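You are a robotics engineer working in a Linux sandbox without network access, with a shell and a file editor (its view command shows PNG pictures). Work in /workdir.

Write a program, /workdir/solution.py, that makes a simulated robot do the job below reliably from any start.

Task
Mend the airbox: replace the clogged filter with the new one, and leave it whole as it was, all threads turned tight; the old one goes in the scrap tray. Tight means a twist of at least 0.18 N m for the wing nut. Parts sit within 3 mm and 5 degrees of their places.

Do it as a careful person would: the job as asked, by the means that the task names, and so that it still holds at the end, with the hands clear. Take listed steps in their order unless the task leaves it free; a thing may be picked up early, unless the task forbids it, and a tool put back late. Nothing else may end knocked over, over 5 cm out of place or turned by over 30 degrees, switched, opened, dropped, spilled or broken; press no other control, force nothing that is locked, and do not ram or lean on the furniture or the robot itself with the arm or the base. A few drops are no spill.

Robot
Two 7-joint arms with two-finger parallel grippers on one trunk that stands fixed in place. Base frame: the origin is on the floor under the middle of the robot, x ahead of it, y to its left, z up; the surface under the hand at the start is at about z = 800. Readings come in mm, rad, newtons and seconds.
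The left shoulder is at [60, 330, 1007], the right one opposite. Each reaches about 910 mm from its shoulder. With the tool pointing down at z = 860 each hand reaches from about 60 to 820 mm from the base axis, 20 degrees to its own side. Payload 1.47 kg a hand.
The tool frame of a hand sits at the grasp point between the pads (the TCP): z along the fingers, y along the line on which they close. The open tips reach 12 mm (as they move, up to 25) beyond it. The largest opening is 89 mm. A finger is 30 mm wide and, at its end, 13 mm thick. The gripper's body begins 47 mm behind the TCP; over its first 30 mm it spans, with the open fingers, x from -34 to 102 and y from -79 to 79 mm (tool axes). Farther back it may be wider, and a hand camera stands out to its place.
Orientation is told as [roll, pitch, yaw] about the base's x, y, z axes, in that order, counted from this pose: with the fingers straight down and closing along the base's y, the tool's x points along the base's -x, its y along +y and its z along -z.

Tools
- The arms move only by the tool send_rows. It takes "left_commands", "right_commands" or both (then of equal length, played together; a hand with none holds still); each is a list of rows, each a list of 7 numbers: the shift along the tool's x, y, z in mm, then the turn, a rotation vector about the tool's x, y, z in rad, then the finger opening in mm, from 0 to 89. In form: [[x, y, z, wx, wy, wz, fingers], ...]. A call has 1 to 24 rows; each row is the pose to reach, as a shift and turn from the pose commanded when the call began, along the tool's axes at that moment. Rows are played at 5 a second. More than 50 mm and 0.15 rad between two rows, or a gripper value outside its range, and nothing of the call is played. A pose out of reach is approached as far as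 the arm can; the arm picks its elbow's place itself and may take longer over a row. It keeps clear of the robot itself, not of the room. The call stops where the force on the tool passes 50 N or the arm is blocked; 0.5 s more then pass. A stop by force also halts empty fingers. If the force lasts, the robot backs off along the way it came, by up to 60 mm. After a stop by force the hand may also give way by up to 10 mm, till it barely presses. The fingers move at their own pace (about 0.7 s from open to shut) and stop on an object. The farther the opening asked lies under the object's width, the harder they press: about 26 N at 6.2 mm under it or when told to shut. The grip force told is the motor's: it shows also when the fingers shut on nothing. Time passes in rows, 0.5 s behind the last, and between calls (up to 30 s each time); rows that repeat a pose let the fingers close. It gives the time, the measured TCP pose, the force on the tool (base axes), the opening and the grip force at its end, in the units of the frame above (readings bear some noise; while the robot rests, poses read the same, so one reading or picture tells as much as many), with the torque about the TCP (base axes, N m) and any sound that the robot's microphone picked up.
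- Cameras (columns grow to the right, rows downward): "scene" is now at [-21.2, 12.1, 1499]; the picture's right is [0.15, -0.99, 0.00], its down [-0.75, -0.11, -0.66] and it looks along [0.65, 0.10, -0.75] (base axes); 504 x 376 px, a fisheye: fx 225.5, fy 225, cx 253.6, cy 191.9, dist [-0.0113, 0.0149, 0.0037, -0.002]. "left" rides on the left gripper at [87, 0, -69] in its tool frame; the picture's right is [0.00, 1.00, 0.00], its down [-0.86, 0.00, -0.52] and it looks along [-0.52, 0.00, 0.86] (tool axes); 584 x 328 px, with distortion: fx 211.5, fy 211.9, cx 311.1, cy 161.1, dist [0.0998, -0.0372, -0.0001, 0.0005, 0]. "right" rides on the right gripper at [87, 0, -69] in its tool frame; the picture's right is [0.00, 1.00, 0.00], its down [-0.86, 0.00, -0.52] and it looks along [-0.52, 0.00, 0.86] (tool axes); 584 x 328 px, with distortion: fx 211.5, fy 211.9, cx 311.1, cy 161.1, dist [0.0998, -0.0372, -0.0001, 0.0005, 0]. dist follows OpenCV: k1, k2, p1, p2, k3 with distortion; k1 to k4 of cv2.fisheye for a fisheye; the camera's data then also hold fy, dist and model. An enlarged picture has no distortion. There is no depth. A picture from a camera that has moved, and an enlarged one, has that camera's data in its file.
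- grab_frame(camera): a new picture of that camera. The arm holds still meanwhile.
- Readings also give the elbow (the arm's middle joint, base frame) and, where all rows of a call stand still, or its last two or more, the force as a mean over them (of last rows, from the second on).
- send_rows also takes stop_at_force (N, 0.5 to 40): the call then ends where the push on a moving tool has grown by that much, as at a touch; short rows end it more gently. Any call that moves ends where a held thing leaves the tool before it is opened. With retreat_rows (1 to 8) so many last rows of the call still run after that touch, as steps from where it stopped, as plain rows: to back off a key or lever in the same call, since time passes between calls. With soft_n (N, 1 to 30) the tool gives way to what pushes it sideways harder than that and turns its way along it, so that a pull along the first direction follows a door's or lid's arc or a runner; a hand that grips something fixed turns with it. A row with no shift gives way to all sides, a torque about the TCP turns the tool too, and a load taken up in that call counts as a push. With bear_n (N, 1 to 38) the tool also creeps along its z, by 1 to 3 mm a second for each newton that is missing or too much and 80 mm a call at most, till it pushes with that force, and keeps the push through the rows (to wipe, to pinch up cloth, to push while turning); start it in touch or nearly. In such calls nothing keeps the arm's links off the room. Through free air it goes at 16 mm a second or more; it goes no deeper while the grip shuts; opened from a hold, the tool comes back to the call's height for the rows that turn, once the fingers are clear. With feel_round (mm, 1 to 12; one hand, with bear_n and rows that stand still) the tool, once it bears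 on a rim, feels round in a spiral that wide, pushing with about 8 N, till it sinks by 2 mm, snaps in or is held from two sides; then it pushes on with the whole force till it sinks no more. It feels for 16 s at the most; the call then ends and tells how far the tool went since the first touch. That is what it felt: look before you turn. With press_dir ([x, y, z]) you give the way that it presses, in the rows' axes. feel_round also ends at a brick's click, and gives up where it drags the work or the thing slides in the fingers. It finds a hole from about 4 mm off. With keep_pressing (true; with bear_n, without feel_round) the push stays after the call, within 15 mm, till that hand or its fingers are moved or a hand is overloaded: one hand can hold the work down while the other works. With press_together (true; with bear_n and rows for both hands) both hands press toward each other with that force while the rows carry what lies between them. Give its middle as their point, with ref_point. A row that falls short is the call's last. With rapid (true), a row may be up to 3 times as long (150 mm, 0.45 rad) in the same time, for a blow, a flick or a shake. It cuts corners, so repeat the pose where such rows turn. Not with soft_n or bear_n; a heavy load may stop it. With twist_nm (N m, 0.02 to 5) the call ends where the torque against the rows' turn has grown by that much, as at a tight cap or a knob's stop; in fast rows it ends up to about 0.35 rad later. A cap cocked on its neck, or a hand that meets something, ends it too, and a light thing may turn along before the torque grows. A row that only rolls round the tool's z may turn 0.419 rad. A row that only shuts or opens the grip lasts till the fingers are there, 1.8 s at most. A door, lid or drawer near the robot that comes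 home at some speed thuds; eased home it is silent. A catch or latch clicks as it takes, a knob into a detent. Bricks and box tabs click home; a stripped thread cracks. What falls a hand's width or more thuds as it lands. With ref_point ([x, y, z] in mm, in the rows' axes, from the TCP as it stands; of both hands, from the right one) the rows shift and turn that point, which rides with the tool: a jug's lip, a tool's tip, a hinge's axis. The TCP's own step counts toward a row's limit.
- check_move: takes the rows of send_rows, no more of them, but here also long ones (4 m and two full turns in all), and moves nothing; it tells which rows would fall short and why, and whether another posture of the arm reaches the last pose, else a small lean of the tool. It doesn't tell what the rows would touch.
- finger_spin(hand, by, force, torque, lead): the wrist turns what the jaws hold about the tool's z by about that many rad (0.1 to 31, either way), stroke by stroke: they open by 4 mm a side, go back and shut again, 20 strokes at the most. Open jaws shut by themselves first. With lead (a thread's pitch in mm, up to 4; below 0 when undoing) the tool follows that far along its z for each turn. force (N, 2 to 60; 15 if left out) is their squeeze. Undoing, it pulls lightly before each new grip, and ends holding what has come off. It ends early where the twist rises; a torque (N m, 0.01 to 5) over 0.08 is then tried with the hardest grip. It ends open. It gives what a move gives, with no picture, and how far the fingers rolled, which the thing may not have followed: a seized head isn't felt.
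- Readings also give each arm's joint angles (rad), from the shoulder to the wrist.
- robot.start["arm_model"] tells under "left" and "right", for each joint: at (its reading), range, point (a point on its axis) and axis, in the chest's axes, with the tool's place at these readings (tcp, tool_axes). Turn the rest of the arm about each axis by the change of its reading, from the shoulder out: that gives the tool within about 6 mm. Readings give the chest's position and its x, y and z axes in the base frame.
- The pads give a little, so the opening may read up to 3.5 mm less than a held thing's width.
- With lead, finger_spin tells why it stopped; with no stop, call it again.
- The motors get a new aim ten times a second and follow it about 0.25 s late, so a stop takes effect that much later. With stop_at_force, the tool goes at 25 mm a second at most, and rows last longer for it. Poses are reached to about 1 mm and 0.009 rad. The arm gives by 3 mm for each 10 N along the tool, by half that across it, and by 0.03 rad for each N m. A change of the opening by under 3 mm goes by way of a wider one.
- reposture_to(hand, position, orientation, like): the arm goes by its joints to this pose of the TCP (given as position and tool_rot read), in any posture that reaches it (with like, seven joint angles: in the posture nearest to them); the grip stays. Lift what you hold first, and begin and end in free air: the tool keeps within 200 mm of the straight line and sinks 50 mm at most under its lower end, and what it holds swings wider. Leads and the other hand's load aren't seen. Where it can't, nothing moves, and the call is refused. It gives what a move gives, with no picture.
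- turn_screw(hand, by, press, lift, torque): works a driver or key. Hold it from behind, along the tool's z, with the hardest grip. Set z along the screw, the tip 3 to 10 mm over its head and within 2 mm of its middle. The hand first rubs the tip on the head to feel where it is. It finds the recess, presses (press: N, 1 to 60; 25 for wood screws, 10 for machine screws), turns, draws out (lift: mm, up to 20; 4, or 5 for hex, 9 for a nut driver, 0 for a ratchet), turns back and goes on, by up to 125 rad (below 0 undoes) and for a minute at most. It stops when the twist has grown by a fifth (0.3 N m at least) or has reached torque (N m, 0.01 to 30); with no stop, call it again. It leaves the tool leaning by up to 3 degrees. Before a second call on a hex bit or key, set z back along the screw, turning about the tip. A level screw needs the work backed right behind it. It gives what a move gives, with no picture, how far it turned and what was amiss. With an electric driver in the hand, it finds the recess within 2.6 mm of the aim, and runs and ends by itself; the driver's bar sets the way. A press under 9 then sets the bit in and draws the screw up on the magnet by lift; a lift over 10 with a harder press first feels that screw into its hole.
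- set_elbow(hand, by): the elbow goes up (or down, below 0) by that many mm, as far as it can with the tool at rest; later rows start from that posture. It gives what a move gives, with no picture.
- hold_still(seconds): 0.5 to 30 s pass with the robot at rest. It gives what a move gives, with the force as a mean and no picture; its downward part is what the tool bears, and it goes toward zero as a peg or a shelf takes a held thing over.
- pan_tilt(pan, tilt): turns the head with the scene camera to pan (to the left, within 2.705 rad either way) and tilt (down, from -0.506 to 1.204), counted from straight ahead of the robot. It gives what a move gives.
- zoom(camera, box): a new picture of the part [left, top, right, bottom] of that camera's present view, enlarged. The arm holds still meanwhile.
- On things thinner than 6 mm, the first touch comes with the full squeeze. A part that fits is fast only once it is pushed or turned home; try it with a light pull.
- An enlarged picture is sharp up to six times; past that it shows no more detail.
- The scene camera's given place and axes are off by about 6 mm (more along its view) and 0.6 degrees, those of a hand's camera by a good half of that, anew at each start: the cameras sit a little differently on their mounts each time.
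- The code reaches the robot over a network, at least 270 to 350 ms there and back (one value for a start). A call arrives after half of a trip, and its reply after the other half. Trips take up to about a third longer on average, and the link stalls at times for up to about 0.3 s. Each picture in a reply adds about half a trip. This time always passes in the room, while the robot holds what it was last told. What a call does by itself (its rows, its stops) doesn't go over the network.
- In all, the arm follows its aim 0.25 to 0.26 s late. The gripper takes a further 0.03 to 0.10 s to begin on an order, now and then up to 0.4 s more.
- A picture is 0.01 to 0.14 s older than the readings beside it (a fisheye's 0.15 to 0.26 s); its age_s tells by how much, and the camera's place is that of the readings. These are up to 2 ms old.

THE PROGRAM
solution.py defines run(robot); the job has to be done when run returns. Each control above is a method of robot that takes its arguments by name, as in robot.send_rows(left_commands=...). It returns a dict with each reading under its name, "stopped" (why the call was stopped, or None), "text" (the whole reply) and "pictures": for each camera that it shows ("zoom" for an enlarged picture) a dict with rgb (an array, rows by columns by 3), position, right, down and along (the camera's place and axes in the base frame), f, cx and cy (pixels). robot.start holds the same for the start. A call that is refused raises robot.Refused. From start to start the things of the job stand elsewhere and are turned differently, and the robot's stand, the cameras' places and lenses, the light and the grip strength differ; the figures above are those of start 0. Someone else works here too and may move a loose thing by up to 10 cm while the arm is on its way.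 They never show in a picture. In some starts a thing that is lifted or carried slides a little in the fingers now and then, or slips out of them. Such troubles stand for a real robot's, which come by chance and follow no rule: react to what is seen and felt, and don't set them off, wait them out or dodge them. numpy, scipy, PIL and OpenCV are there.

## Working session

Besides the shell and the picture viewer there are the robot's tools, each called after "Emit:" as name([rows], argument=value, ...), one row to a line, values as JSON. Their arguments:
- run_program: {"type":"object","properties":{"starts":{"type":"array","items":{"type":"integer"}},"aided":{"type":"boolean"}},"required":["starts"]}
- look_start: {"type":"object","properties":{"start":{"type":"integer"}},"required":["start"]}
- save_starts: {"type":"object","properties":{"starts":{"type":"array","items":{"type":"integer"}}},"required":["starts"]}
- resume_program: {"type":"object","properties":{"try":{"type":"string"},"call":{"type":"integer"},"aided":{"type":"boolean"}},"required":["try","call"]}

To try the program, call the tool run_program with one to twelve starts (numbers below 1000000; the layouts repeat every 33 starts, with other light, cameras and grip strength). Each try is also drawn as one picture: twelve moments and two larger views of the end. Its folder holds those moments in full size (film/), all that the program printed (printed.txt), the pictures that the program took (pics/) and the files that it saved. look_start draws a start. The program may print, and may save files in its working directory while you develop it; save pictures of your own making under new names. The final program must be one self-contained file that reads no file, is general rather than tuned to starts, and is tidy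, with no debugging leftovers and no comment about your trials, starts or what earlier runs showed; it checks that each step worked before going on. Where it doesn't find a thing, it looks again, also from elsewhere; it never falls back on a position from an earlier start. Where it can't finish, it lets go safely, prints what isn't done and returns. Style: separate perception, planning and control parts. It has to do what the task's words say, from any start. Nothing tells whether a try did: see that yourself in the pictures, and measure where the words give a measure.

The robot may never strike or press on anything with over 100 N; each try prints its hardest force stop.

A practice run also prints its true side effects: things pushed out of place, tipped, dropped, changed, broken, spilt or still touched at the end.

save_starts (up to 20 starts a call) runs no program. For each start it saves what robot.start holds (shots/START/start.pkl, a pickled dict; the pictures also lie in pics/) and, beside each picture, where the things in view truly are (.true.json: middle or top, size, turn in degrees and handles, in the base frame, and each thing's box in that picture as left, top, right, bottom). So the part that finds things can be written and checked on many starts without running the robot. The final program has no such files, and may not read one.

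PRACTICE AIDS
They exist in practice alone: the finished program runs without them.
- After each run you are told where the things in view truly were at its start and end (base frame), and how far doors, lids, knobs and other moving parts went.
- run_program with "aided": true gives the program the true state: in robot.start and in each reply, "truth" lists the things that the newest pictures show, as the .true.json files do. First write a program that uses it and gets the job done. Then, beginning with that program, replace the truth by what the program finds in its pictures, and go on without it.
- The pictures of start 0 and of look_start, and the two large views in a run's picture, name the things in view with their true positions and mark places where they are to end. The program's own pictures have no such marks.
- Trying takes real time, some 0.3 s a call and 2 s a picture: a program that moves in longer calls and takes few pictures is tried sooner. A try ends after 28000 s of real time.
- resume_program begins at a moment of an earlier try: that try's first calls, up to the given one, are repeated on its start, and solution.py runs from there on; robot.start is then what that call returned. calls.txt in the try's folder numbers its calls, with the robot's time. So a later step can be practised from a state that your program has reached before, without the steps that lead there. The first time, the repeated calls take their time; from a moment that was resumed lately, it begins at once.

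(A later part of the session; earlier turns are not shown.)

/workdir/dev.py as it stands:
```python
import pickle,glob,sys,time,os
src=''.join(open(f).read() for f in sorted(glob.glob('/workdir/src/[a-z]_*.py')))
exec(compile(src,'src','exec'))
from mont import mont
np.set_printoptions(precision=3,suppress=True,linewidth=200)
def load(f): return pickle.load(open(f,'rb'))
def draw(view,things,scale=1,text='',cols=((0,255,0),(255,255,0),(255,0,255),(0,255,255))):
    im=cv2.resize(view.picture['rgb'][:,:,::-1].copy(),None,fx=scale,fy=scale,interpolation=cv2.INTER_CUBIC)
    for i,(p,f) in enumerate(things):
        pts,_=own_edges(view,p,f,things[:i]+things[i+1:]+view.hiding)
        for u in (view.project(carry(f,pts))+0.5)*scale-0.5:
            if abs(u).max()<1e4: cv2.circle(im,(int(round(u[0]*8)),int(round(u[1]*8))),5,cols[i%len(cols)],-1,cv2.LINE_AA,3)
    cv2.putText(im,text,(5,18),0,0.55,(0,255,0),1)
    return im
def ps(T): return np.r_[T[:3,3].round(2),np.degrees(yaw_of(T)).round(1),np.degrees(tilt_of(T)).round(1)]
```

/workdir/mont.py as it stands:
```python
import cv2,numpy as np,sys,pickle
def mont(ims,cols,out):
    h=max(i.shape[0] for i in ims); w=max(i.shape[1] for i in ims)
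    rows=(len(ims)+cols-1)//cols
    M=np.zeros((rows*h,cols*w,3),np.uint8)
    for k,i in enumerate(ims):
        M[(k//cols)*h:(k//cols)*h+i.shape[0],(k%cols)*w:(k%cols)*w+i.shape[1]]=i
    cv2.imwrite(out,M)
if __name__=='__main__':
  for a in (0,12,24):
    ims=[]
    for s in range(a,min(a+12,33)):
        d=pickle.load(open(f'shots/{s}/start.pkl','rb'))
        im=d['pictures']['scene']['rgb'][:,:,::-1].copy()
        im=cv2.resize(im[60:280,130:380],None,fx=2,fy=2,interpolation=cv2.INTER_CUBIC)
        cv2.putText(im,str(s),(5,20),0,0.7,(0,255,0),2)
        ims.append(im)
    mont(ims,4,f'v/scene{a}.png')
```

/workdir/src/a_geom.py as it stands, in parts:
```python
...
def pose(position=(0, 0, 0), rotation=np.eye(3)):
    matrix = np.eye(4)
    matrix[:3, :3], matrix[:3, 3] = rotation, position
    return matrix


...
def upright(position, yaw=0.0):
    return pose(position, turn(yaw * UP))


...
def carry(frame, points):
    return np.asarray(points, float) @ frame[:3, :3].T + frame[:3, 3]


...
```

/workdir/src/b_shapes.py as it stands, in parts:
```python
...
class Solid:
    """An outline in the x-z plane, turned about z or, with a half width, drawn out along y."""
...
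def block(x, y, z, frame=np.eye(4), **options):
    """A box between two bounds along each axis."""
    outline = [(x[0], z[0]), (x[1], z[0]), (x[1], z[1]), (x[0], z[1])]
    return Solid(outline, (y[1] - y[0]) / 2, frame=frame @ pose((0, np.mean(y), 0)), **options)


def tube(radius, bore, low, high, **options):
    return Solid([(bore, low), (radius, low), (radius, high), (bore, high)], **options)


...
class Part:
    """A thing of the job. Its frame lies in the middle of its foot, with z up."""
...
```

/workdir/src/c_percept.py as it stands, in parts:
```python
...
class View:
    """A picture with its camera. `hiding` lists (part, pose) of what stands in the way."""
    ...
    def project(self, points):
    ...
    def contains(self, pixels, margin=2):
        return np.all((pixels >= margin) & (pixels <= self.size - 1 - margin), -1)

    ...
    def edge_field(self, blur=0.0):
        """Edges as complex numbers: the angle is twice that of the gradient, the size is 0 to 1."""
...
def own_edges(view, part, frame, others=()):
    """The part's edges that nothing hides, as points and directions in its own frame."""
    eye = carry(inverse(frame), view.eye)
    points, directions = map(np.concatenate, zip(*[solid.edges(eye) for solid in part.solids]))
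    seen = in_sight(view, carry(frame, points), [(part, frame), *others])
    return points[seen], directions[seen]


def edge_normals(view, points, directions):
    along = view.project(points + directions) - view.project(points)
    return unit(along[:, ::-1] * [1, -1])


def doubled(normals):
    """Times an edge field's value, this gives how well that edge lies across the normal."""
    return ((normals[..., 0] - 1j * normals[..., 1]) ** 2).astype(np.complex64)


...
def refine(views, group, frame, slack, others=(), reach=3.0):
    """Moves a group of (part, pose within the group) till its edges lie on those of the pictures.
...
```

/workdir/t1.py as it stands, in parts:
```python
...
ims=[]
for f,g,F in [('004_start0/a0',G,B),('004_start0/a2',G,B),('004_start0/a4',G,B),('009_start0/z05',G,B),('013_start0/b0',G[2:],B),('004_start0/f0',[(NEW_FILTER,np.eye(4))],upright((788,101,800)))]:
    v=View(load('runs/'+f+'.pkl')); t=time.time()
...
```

View /workdir/v/a.png

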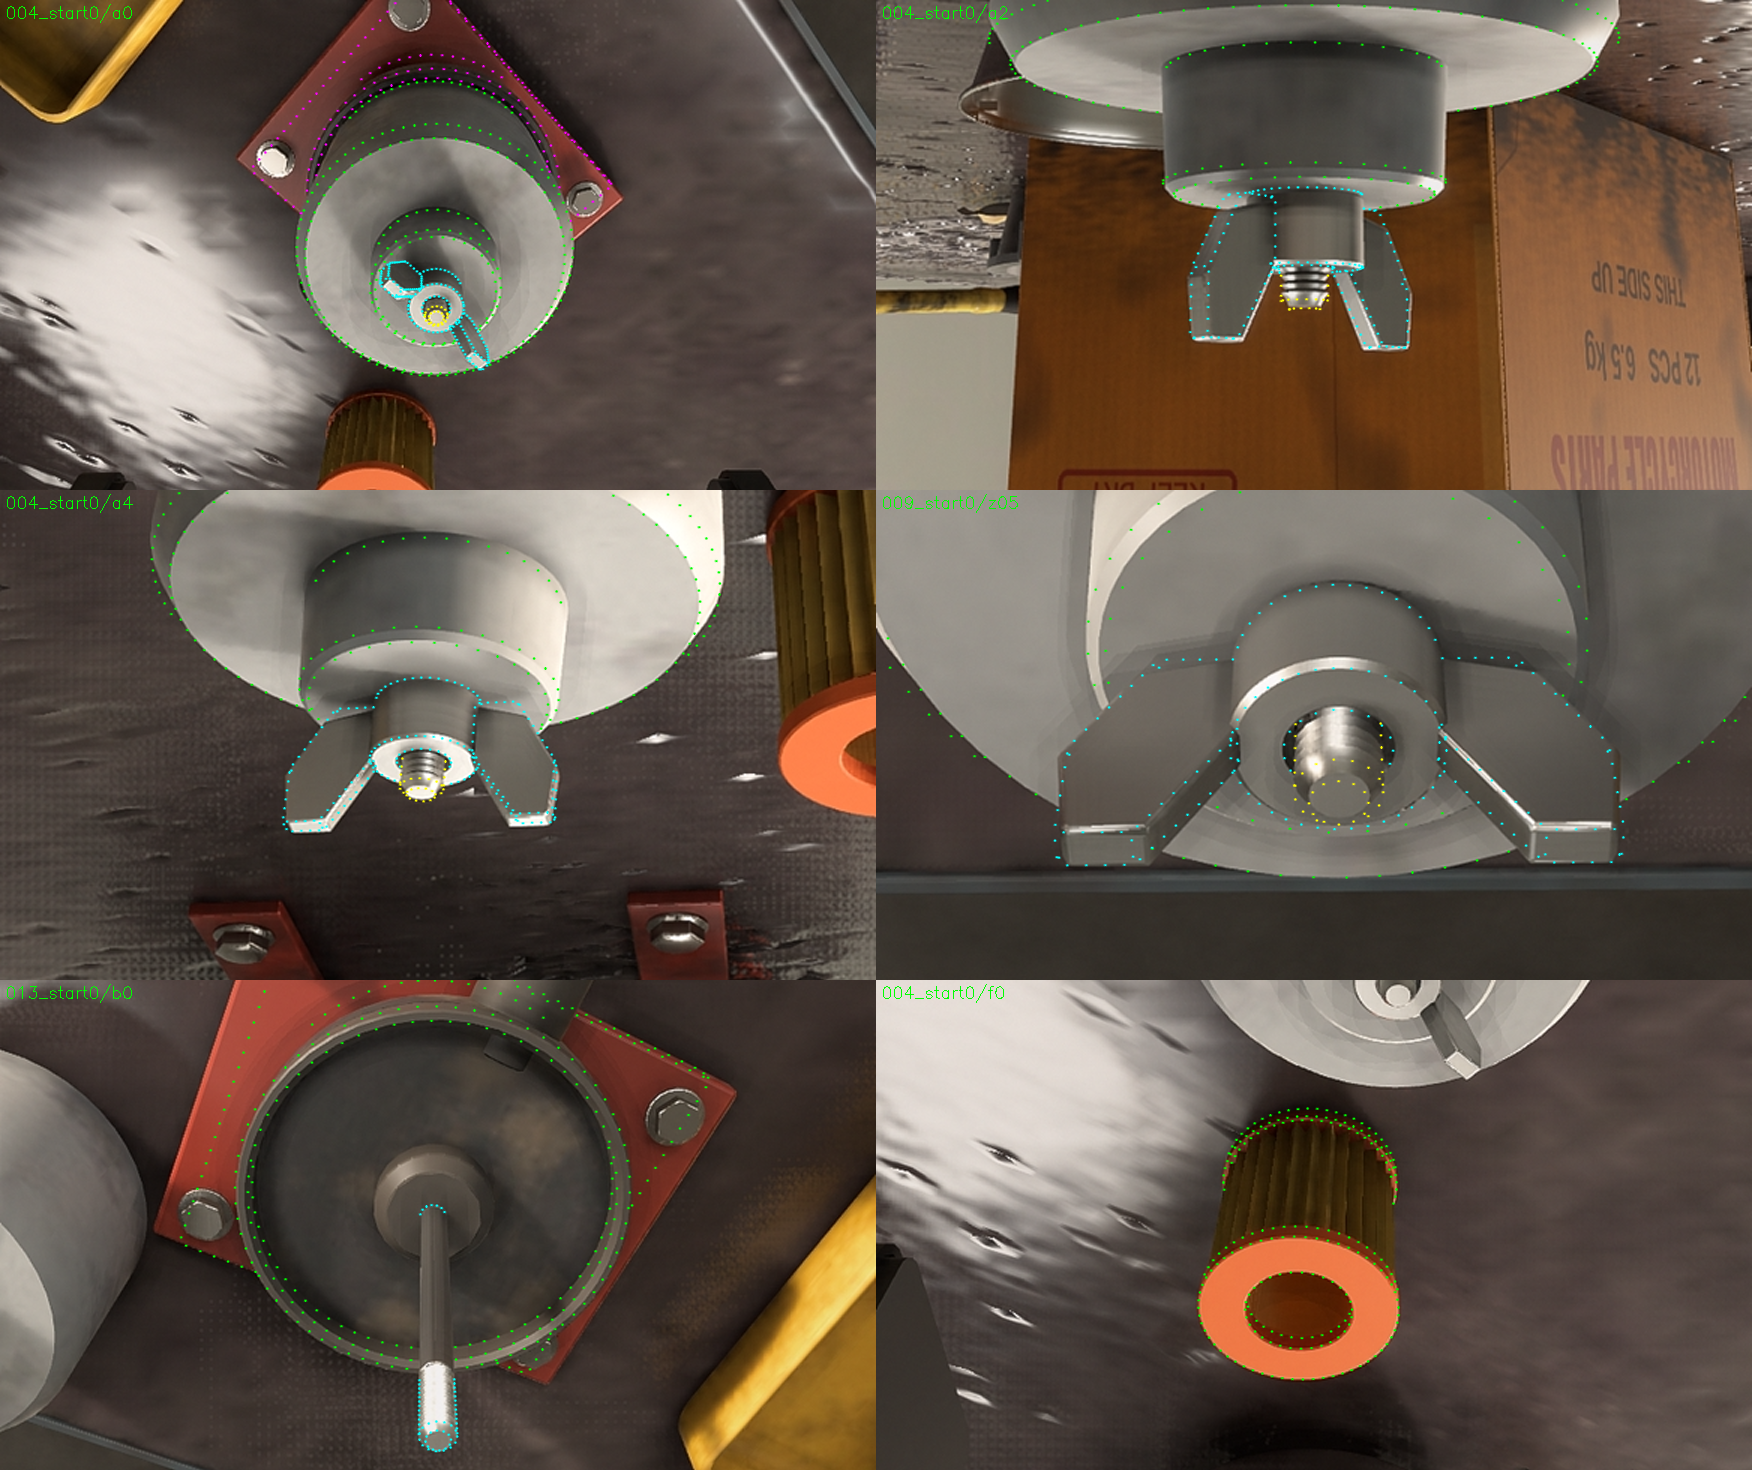

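```bash
cd /workdir && cat > t2.py <<'EOF'
from dev import *
D=dict(cr=41.7,cz=57.5,cr2=38.5,cz2=61,br=18.3,bz=75.5,br2=17,bore=3.75,
 hz=8.4,hr=7.5,hr2=6.9,hb=3.8,wz0=1.5,wx1=13,wz1=1.5,wz2=10,wx3=13.5,wz4=9,wx=18.3,wz=18,ww=1.5,
 px=55,py=62,pz=8,dr=47,dz=36,dr2=44,sr=3,sz=121,sr2=2,sz2=122,gr=14,gz=36,gr2=11,gz2=40,
 fr=28,fb=15,fz=4,fp=27,fh=58)
def mk(d):
    g=type('o',(),d)
    W=[(7,g.wz0),(g.wx1,g.wz1),(g.wx,g.wz2),(g.wx,g.wz),(g.wx3,g.wz),(7,g.wz4)]
    return dict(N=Part('n',[Solid([(g.hb,0),(g.hr,0),(g.hr,g.hz),(g.hr2,9),(g.hb,9)],step=1.2),Solid(W,g.ww,step=1.2),Solid(W,g.ww,frame=HALF_TURN,step=1.2)],19,18),
    C=Part('c',[Solid([(39,0),(g.cr,0),(g.cr,g.cz),(g.cr2,g.cz2),(g.br,g.cz2),(g.br,g.bz),(g.br2,77),(g.bore,77),(g.bore,57),(39,57)])],42,77),
    S=Part('s',[Solid([(0,40),(g.sr,40),(g.sr,g.sz),(g.sr2,g.sz2),(0,g.sz2)],step=1.2)],3,122),
    B=Part('b',[block((-g.px,g.px),(-g.py,g.py),(0,g.pz),step=4),Solid([(0,8),(g.dr,8),(g.dr,g.dz),(g.dr2,g.dz),(g.dr2,30),(g.gr,30),(g.gr,g.gz),(g.gr2,g.gz2),(0,g.gz2)],step=4)],74,36),
    F=Part('f',[tube(g.fr,g.fb,0,g.fz),tube(g.fr,g.fb,g.fh-g.fz,g.fh),tube(g.fp,16,g.fz,g.fh-g.fz)],28,58))
own={'c':'C','b':'C','h':'N','w':'N','p':'B','d':'B','g':'B','s':'S','f':'F'}
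B=upright((650.5,127.3,800),np.radians(-135)); I=np.eye(4)
G=[('C',pose((0,0,31))),('N',pose((0,0,108))),('B',I),('S',I)]
L=[(f'004_start0/a{i}',G,B) for i in range(5)]+[(f'005_start0/a{i}',G,B) for i in range(4)]+[(f'009_start0/z{i:02d}',G,B) for i in (0,5,12,20)]
L+=[('012_start0/c0',[G[0],G[3]],B),('013_start0/b0',G[2:],B),('013_start0/b1',G[2:],B),('013_start0/o0',[('F',pose((0,0,30)))]+G[2:],B)]
L+=[('004_start0/f%d'%i,[('F',I)],upright((788,101,800))) for i in (0,1)]+[('016_start0/n3',[('N',I)],upright((679,245,800),np.radians(-19)))]
V=[View(load('runs/'+f+'.pkl')) for f,_,_ in L]; T=[F for _,_,F in L]
def score(M,k):
    tot=0;n=0
    for v,(f,g,_),F in zip(V,L,T):
        for a,w in g:
            if a!=k: continue
            p,d=own_edges(v,M[a],F@w,[(M[b],F@x) for b,x in g if b!=a])
            if len(p)<3: continue
            p=carry(F@w,p); u=v.project(p); nn=edge_normals(v,p,d@(F@w)[:3,:3].T)
            s=(map_coordinates(v.edge_field(),[u[:,1],u[:,0]],order=1)*doubled(nn)).real
            tot+=s.sum(); n+=v.contains(u).sum()
    return tot/n
for it,st in enumerate([1.0,0.5,0.3,0.2]):
    M=mk(D)
    T=[refine([v],[(M[a],w) for a,w in g],F,[5,5,5,.006,.006,.05],reach=4 if it==0 else 1) for v,(f,g,_),F in zip(V,L,T)]
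    for key in D:
        if key in('fh','fr','hr'): continue
        k=own[key[0]]; s=st*(0.5 if k in'NS' else 1)
        c=[D[key]+s*j for j in(-2,-1,0,1,2)]; sc=[score(mk({**D,key:x}),k) for x in c]; D[key]=round(c[int(np.argmax(sc))],2)
    print(D,{k:round(score(mk(D),k),3) for k in 'CNBSF'},flush=True)
M=mk(D)
for (f,g,_),F in zip(L,T): print(f,ps(F))
mont([draw(V[i],[(M[a],T[i]@w) for a,w in L[i][1]],1.5,L[i][0]) for i in (3,6,14,15,16,19)],2,'v/a.png')
EOF
time python3 t2.py
```

```text
{'cr': 41.7, 'cz': 56.5, 'cr2': 38.5, 'cz2': 61.0, 'br': 16.3, 'bz': 75.5, 'br2': 17.0, 'bore': 3.75, 'hz': 8.4, 'hr': 7.5, 'hr2': 6.9, 'hb': 3.8, 'wz0': 1.5, 'wx1': 13.0, 'wz1': 2.5, 'wz2': 10.0, 'wx3': 12.5, 'wz4': 9.5, 'wx': 18.3, 'wz': 18.0, 'ww': 1.5, 'px': 57.0, 'py': 60.0, 'pz': 10.0, 'dr': 47.0, 'dz': 36.0, 'dr2': 44.0, 'sr': 3.0, 'sz': 120.5, 'sr2': 2.0, 'sz2': 121.5, 'gr': 14.0, 'gz': 34.0, 'gr2': 11.0, 'gz2': 40.0, 'fr': 28, 'fb': 15.0, 'fz': 4.0, 'fp': 28.0, 'fh': 58} {'C': np.float64(0.572), 'N': np.float64(0.556), 'B': np.float64(0.446), 'S': np.float64(0.411), 'F': np.float64(0.79)}
{'cr': 41.7, 'cz': 56.5, 'cr2': 38.5, 'cz2': 61.0, 'br': 15.3, 'bz': 75.5, 'br2': 17.0, 'bore': 3.75, 'hz': 8.4, 'hr': 7.5, 'hr2': 7.15, 'hb': 3.8, 'wz0': 1.5, 'wx1': 13.25, 'wz1': 2.75, 'wz2': 10.5, 'wx3': 12.25, 'wz4': 9.5, 'wx': 18.3, 'wz': 18.0, 'ww': 1.5, 'px': 57.0, 'py': 59.0, 'pz': 9.5, 'dr': 46.5, 'dz': 36.0, 'dr2': 44.0, 'sr': 3.0, 'sz': 120.0, 'sr2': 2.0, 'sz2': 121.5, 'gr': 14.0, 'gz': 33.5, 'gr2': 11.0, 'gz2': 40.0, 'fr': 28, 'fb': 15.0, 'fz': 4.0, 'fp': 28.0, 'fh': 58} {'C': np.float64(0.614), 'N': np.float64(0.601), 'B': np.float64(0.474), 'S': np.float64(0.444), 'F': np.float64(0.789)}
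{'cr': 41.7, 'cz': 56.5, 'cr2': 38.5, 'cz2': 61.0, 'br': 14.7, 'bz': 75.5, 'br2': 17.0, 'bore': 3.75, 'hz': 8.4, 'hr': 7.5, 'hr2': 7.0, 'hb': 3.8, 'wz0': 1.65, 'wx1': 13.55, 'wz1': 2.75, 'wz2': 10.8, 'wx3': 12.1, 'wz4': 9.35, 'wx': 18.15, 'wz': 18.0, 'ww': 1.5, 'px': 57.0, 'py': 58.7, 'pz': 9.5, 'dr': 46.5, 'dz': 36.3, 'dr2': 43.7, 'sr': 2.85, 'sz': 120.0, 'sr2': 2.0, 'sz2': 121.5, 'gr': 13.7, 'gz': 33.5, 'gr2': 11.0, 'gz2': 39.7, 'fr': 28, 'fb': 14.7, 'fz': 4.0, 'fp': 28.3, 'fh': 58} {'C': np.float64(0.63), 'N': np.float64(0.617), 'B': np.float64(0.484), 'S': np.float64(0.512), 'F': np.float64(0.791)}
{'cr': 41.7, 'cz': 56.5, 'cr2': 38.3, 'cz2': 61.0, 'br': 14.9, 'bz': 75.5, 'br2': 17.0, 'bore': 3.75, 'hz': 8.5, 'hr': 7.5, 'hr2': 7.0, 'hb': 3.9, 'wz0': 1.45, 'wx1': 13.75, 'wz1': 2.95, 'wz2': 10.6, 'wx3': 12.1, 'wz4': 9.45, 'wx': 18.05, 'wz': 18.0, 'ww': 1.5, 'px': 57.0, 'py': 58.5, 'pz': 9.5, 'dr': 46.5, 'dz': 36.3, 'dr2': 43.7, 'sr': 2.85, 'sz': 120.0, 'sr2': 1.9, 'sz2': 121.4, 'gr': 13.9, 'gz': 33.5, 'gr2': 11.0, 'gz2': 39.7, 'fr': 28, 'fb': 14.9, 'fz': 4.2, 'fp': 28.3, 'fh': 58} {'C': np.float64(0.649), 'N': np.float64(0.625), 'B': np.float64(0.489), 'S': np.float64(0.518), 'F': np.float64(0.794)}
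004_start0/a0 [ 651.4   124.59  801.67 -135.2     0.4 ]
004_start0/a1 [ 650.12  125.09  801.99 -134.9     0.3 ]
004_start0/a2 [ 648.38  124.96  802.35 -134.8     0.2 ]
004_start0/a3 [ 650.96  122.96  802.21 -135.2     0.8 ]
004_start0/a4 [ 649.83  124.97  802.87 -135.2     0.2 ]
005_start0/a0 [ 652.85  127.93  803.62 -135.      0.2 ]
005_start0/a1 [ 652.92  127.95  803.68 -135.1     0.2 ]
005_start0/a2 [ 653.64  126.59  804.46 -135.6     1.  ]
005_start0/a3 [ 653.26  125.57  804.01 -135.9     1.5 ]
009_start0/z00 [ 653.51  124.69  803.17 -134.8     0.3 ]
009_start0/z05 [ 652.4   126.81  803.34 -134.8     0.2 ]
009_start0/z12 [ 652.44  126.77  803.51 -134.9     0.2 ]
009_start0/z20 [ 652.34  127.55  804.73 -135.      0.3 ]
012_start0/c0 [ 651.34  128.55  803.81 -134.9     0.2 ]
013_start0/b0 [ 651.7   129.    802.25 -136.7     0.7 ]
013_start0/b1 [ 646.48  129.53  800.36 -129.6     0.6 ]
013_start0/o0 [ 651.85  128.51  802.05 -136.1     0.6 ]
004_start0/f0 [788.86  98.61 803.38   0.     0.2 ]
004_start0/f1 [788.69  98.13 802.24  -0.     0.5 ]
016_start0/n3 [680.31 245.21 802.94 -18.5    0.2 ]
real	1m52.133s
user	1m51.368s
sys	0m0.724s
```

```bash
cd /workdir && cat > t3.py <<'EOF'
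from dev import *
def ortho(v,F,z,half=100,res=3):
    g=(np.arange(-half*res,half*res)+.5)/res
    P=np.stack([*np.meshgrid(g,-g),np.full((len(g),len(g)),z)],-1)
    u=v.project(carry(F,P)).astype(np.float32)
    im=cv2.remap(v.picture['rgb'][:,:,::-1].copy(),u[...,0],u[...,1],cv2.INTER_CUBIC)
    for k in range(-half,half+1,10):
        c=int((k+half)*res); cv2.line(im,(c,0),(c,12 if k%50 else 2*half*res),(0,255,0),1); cv2.line(im,(0,c),(12 if k%50 else 2*half*res,c),(0,255,0),1)
    return im
a=np.radians(-135)
ims=[ortho(View(load('runs/013_start0/b0_full.pkl')),upright((651,129.1,801),a),8),ortho(View(load('runs/013_start0/b0.pkl')),upright((651,129.1,801),a),8),ortho(View(load('runs/012_start0/r0.pkl')),upright((651,128,801),a),8)]
mont(ims,3,'v/b.png')
EOF
python3 t3.py
```

```text
(no output)
```

View /workdir/v/b.png

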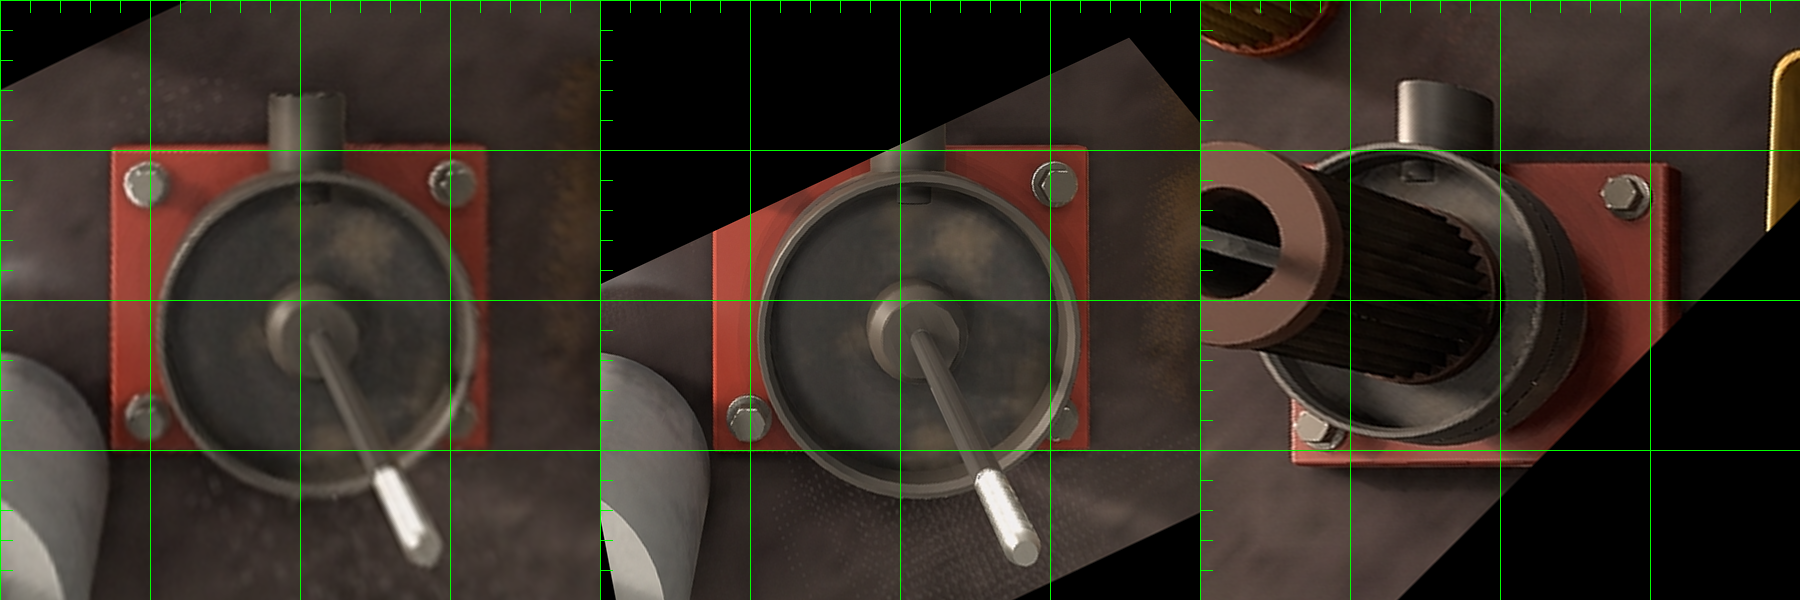

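```bash
cd /workdir && sed -i "s/^D=dict(.*/D=dict(cr=41.7,cz=56.5,cr2=38.4,cz2=61,br=18.4,bz=75.5,br2=17,bore=3.75,/; s/^ hz=8.4.*/ hz=8.4,hr=7.5,hr2=7,hb=3.85,wz0=1.5,wx1=13.5,wz1=2.5,wz2=10.5,wx3=12.5,wz4=9.2,wx=18.2,wz=18,ww=1.5,/; s/^ px=55.*/ px=62,py=50,pz=8,dr=46.5,dz=36,dr2=44,sr=3,sz=120.5,sr2=2,sz2=121.7,gr=14,gz=34,gr2=11,gz2=40,/; s/return tot\/n/return tot\/n**0.5/; s/\[1.0,0.5,0.3,0.2\]/[0.3,0.2,0.1]/" t2.py && time python3 t2.py
```

```text
{'cr': 41.7, 'cz': 56.5, 'cr2': 38.4, 'cz2': 61.0, 'br': 18.1, 'bz': 76.1, 'br2': 17.3, 'bore': 4.35, 'hz': 8.55, 'hr': 7.5, 'hr2': 7.0, 'hb': 4.15, 'wz0': 1.65, 'wx1': 13.8, 'wz1': 2.8, 'wz2': 10.5, 'wx3': 12.2, 'wz4': 9.35, 'wx': 18.2, 'wz': 18.0, 'ww': 1.5, 'px': 62.0, 'py': 50.0, 'pz': 8.0, 'dr': 46.2, 'dz': 36.3, 'dr2': 43.7, 'sr': 2.85, 'sz': 120.2, 'sr2': 1.85, 'sz2': 121.55, 'gr': 13.7, 'gz': 34.0, 'gr2': 11.0, 'gz2': 39.7, 'fr': 28, 'fb': 14.7, 'fz': 4.3, 'fp': 27.6, 'fh': 58} {'C': np.float64(27.494), 'N': np.float64(33.429), 'B': np.float64(24.624), 'S': np.float64(14.696), 'F': np.float64(20.354)}
{'cr': 41.7, 'cz': 56.5, 'cr2': 38.4, 'cz2': 60.8, 'br': 18.3, 'bz': 76.1, 'br2': 17.1, 'bore': 3.95, 'hz': 8.45, 'hr': 7.5, 'hr2': 7.1, 'hb': 3.95, 'wz0': 1.65, 'wx1': 13.9, 'wz1': 2.9, 'wz2': 10.7, 'wx3': 12.2, 'wz4': 9.35, 'wx': 18.3, 'wz': 18.0, 'ww': 1.5, 'px': 62.0, 'py': 50.0, 'pz': 8.0, 'dr': 46.2, 'dz': 36.5, 'dr2': 43.5, 'sr': 2.85, 'sz': 120.2, 'sr2': 1.95, 'sz2': 121.55, 'gr': 13.7, 'gz': 34.0, 'gr2': 11.0, 'gz2': 39.9, 'fr': 28, 'fb': 14.9, 'fz': 4.3, 'fp': 28.0, 'fh': 58} {'C': np.float64(28.624), 'N': np.float64(33.643), 'B': np.float64(24.707), 'S': np.float64(15.343), 'F': np.float64(20.884)}
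{'cr': 41.8, 'cz': 56.3, 'cr2': 38.3, 'cz2': 60.8, 'br': 18.3, 'bz': 76.0, 'br2': 17.2, 'bore': 3.95, 'hz': 8.5, 'hr': 7.5, 'hr2': 7.1, 'hb': 3.9, 'wz0': 1.65, 'wx1': 13.95, 'wz1': 2.95, 'wz2': 10.75, 'wx3': 12.15, 'wz4': 9.35, 'wx': 18.25, 'wz': 18.0, 'ww': 1.5, 'px': 62.0, 'py': 50.0, 'pz': 8.0, 'dr': 46.2, 'dz': 36.6, 'dr2': 43.4, 'sr': 2.85, 'sz': 120.1, 'sr2': 1.95, 'sz2': 121.55, 'gr': 13.7, 'gz': 34.2, 'gr2': 11.0, 'gz2': 39.9, 'fr': 28, 'fb': 14.9, 'fz': 4.3, 'fp': 28.1, 'fh': 58} {'C': np.float64(29.33), 'N': np.float64(34.887), 'B': np.float64(25.031), 'S': np.float64(15.382), 'F': np.float64(21.022)}
004_start0/a0 [ 651.21  124.81  801.78 -135.1     0.2 ]
004_start0/a1 [ 647.84  124.87  802.34 -135.2     0.2 ]
004_start0/a2 [ 648.87  124.92  802.33 -135.2     0.2 ]
004_start0/a3 [ 649.36  125.71  803.05 -134.9     0.2 ]
004_start0/a4 [ 649.99  124.79  802.97 -135.      0.2 ]
005_start0/a0 [ 652.72  128.04  803.74 -135.      0.2 ]
005_start0/a1 [ 652.86  127.99  803.75 -135.2     0.3 ]
005_start0/a2 [ 653.53  126.64  804.69 -135.5     0.9 ]
005_start0/a3 [ 653.04  125.74  804.19 -135.7     1.4 ]
009_start0/z00 [ 652.66  125.59  802.54 -134.8     0.1 ]
009_start0/z05 [ 651.65  127.72  802.74 -134.8     0.3 ]
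009_start0/z12 [ 651.68  127.66  802.94 -134.9     0.2 ]
009_start0/z20 [ 651.57  128.4   804.18 -135.      0.2 ]
012_start0/c0 [ 651.2   128.57  803.92 -134.9     0.2 ]
013_start0/b0 [ 651.94  128.68  803.16 -134.9     0.5 ]
013_start0/b1 [ 648.75  129.    802.62 -135.3     0.5 ]
013_start0/o0 [ 652.41  128.11  802.38 -135.1     0.4 ]
004_start0/f0 [787.99  98.69 804.1    0.     0.1 ]
004_start0/f1 [787.69  99.01 802.82  -0.1    0.3 ]
016_start0/n3 [679.73 245.22 802.02 -18.5    0.2 ]
real	1m13.554s
user	1m13.488s
sys	0m0.244s
```

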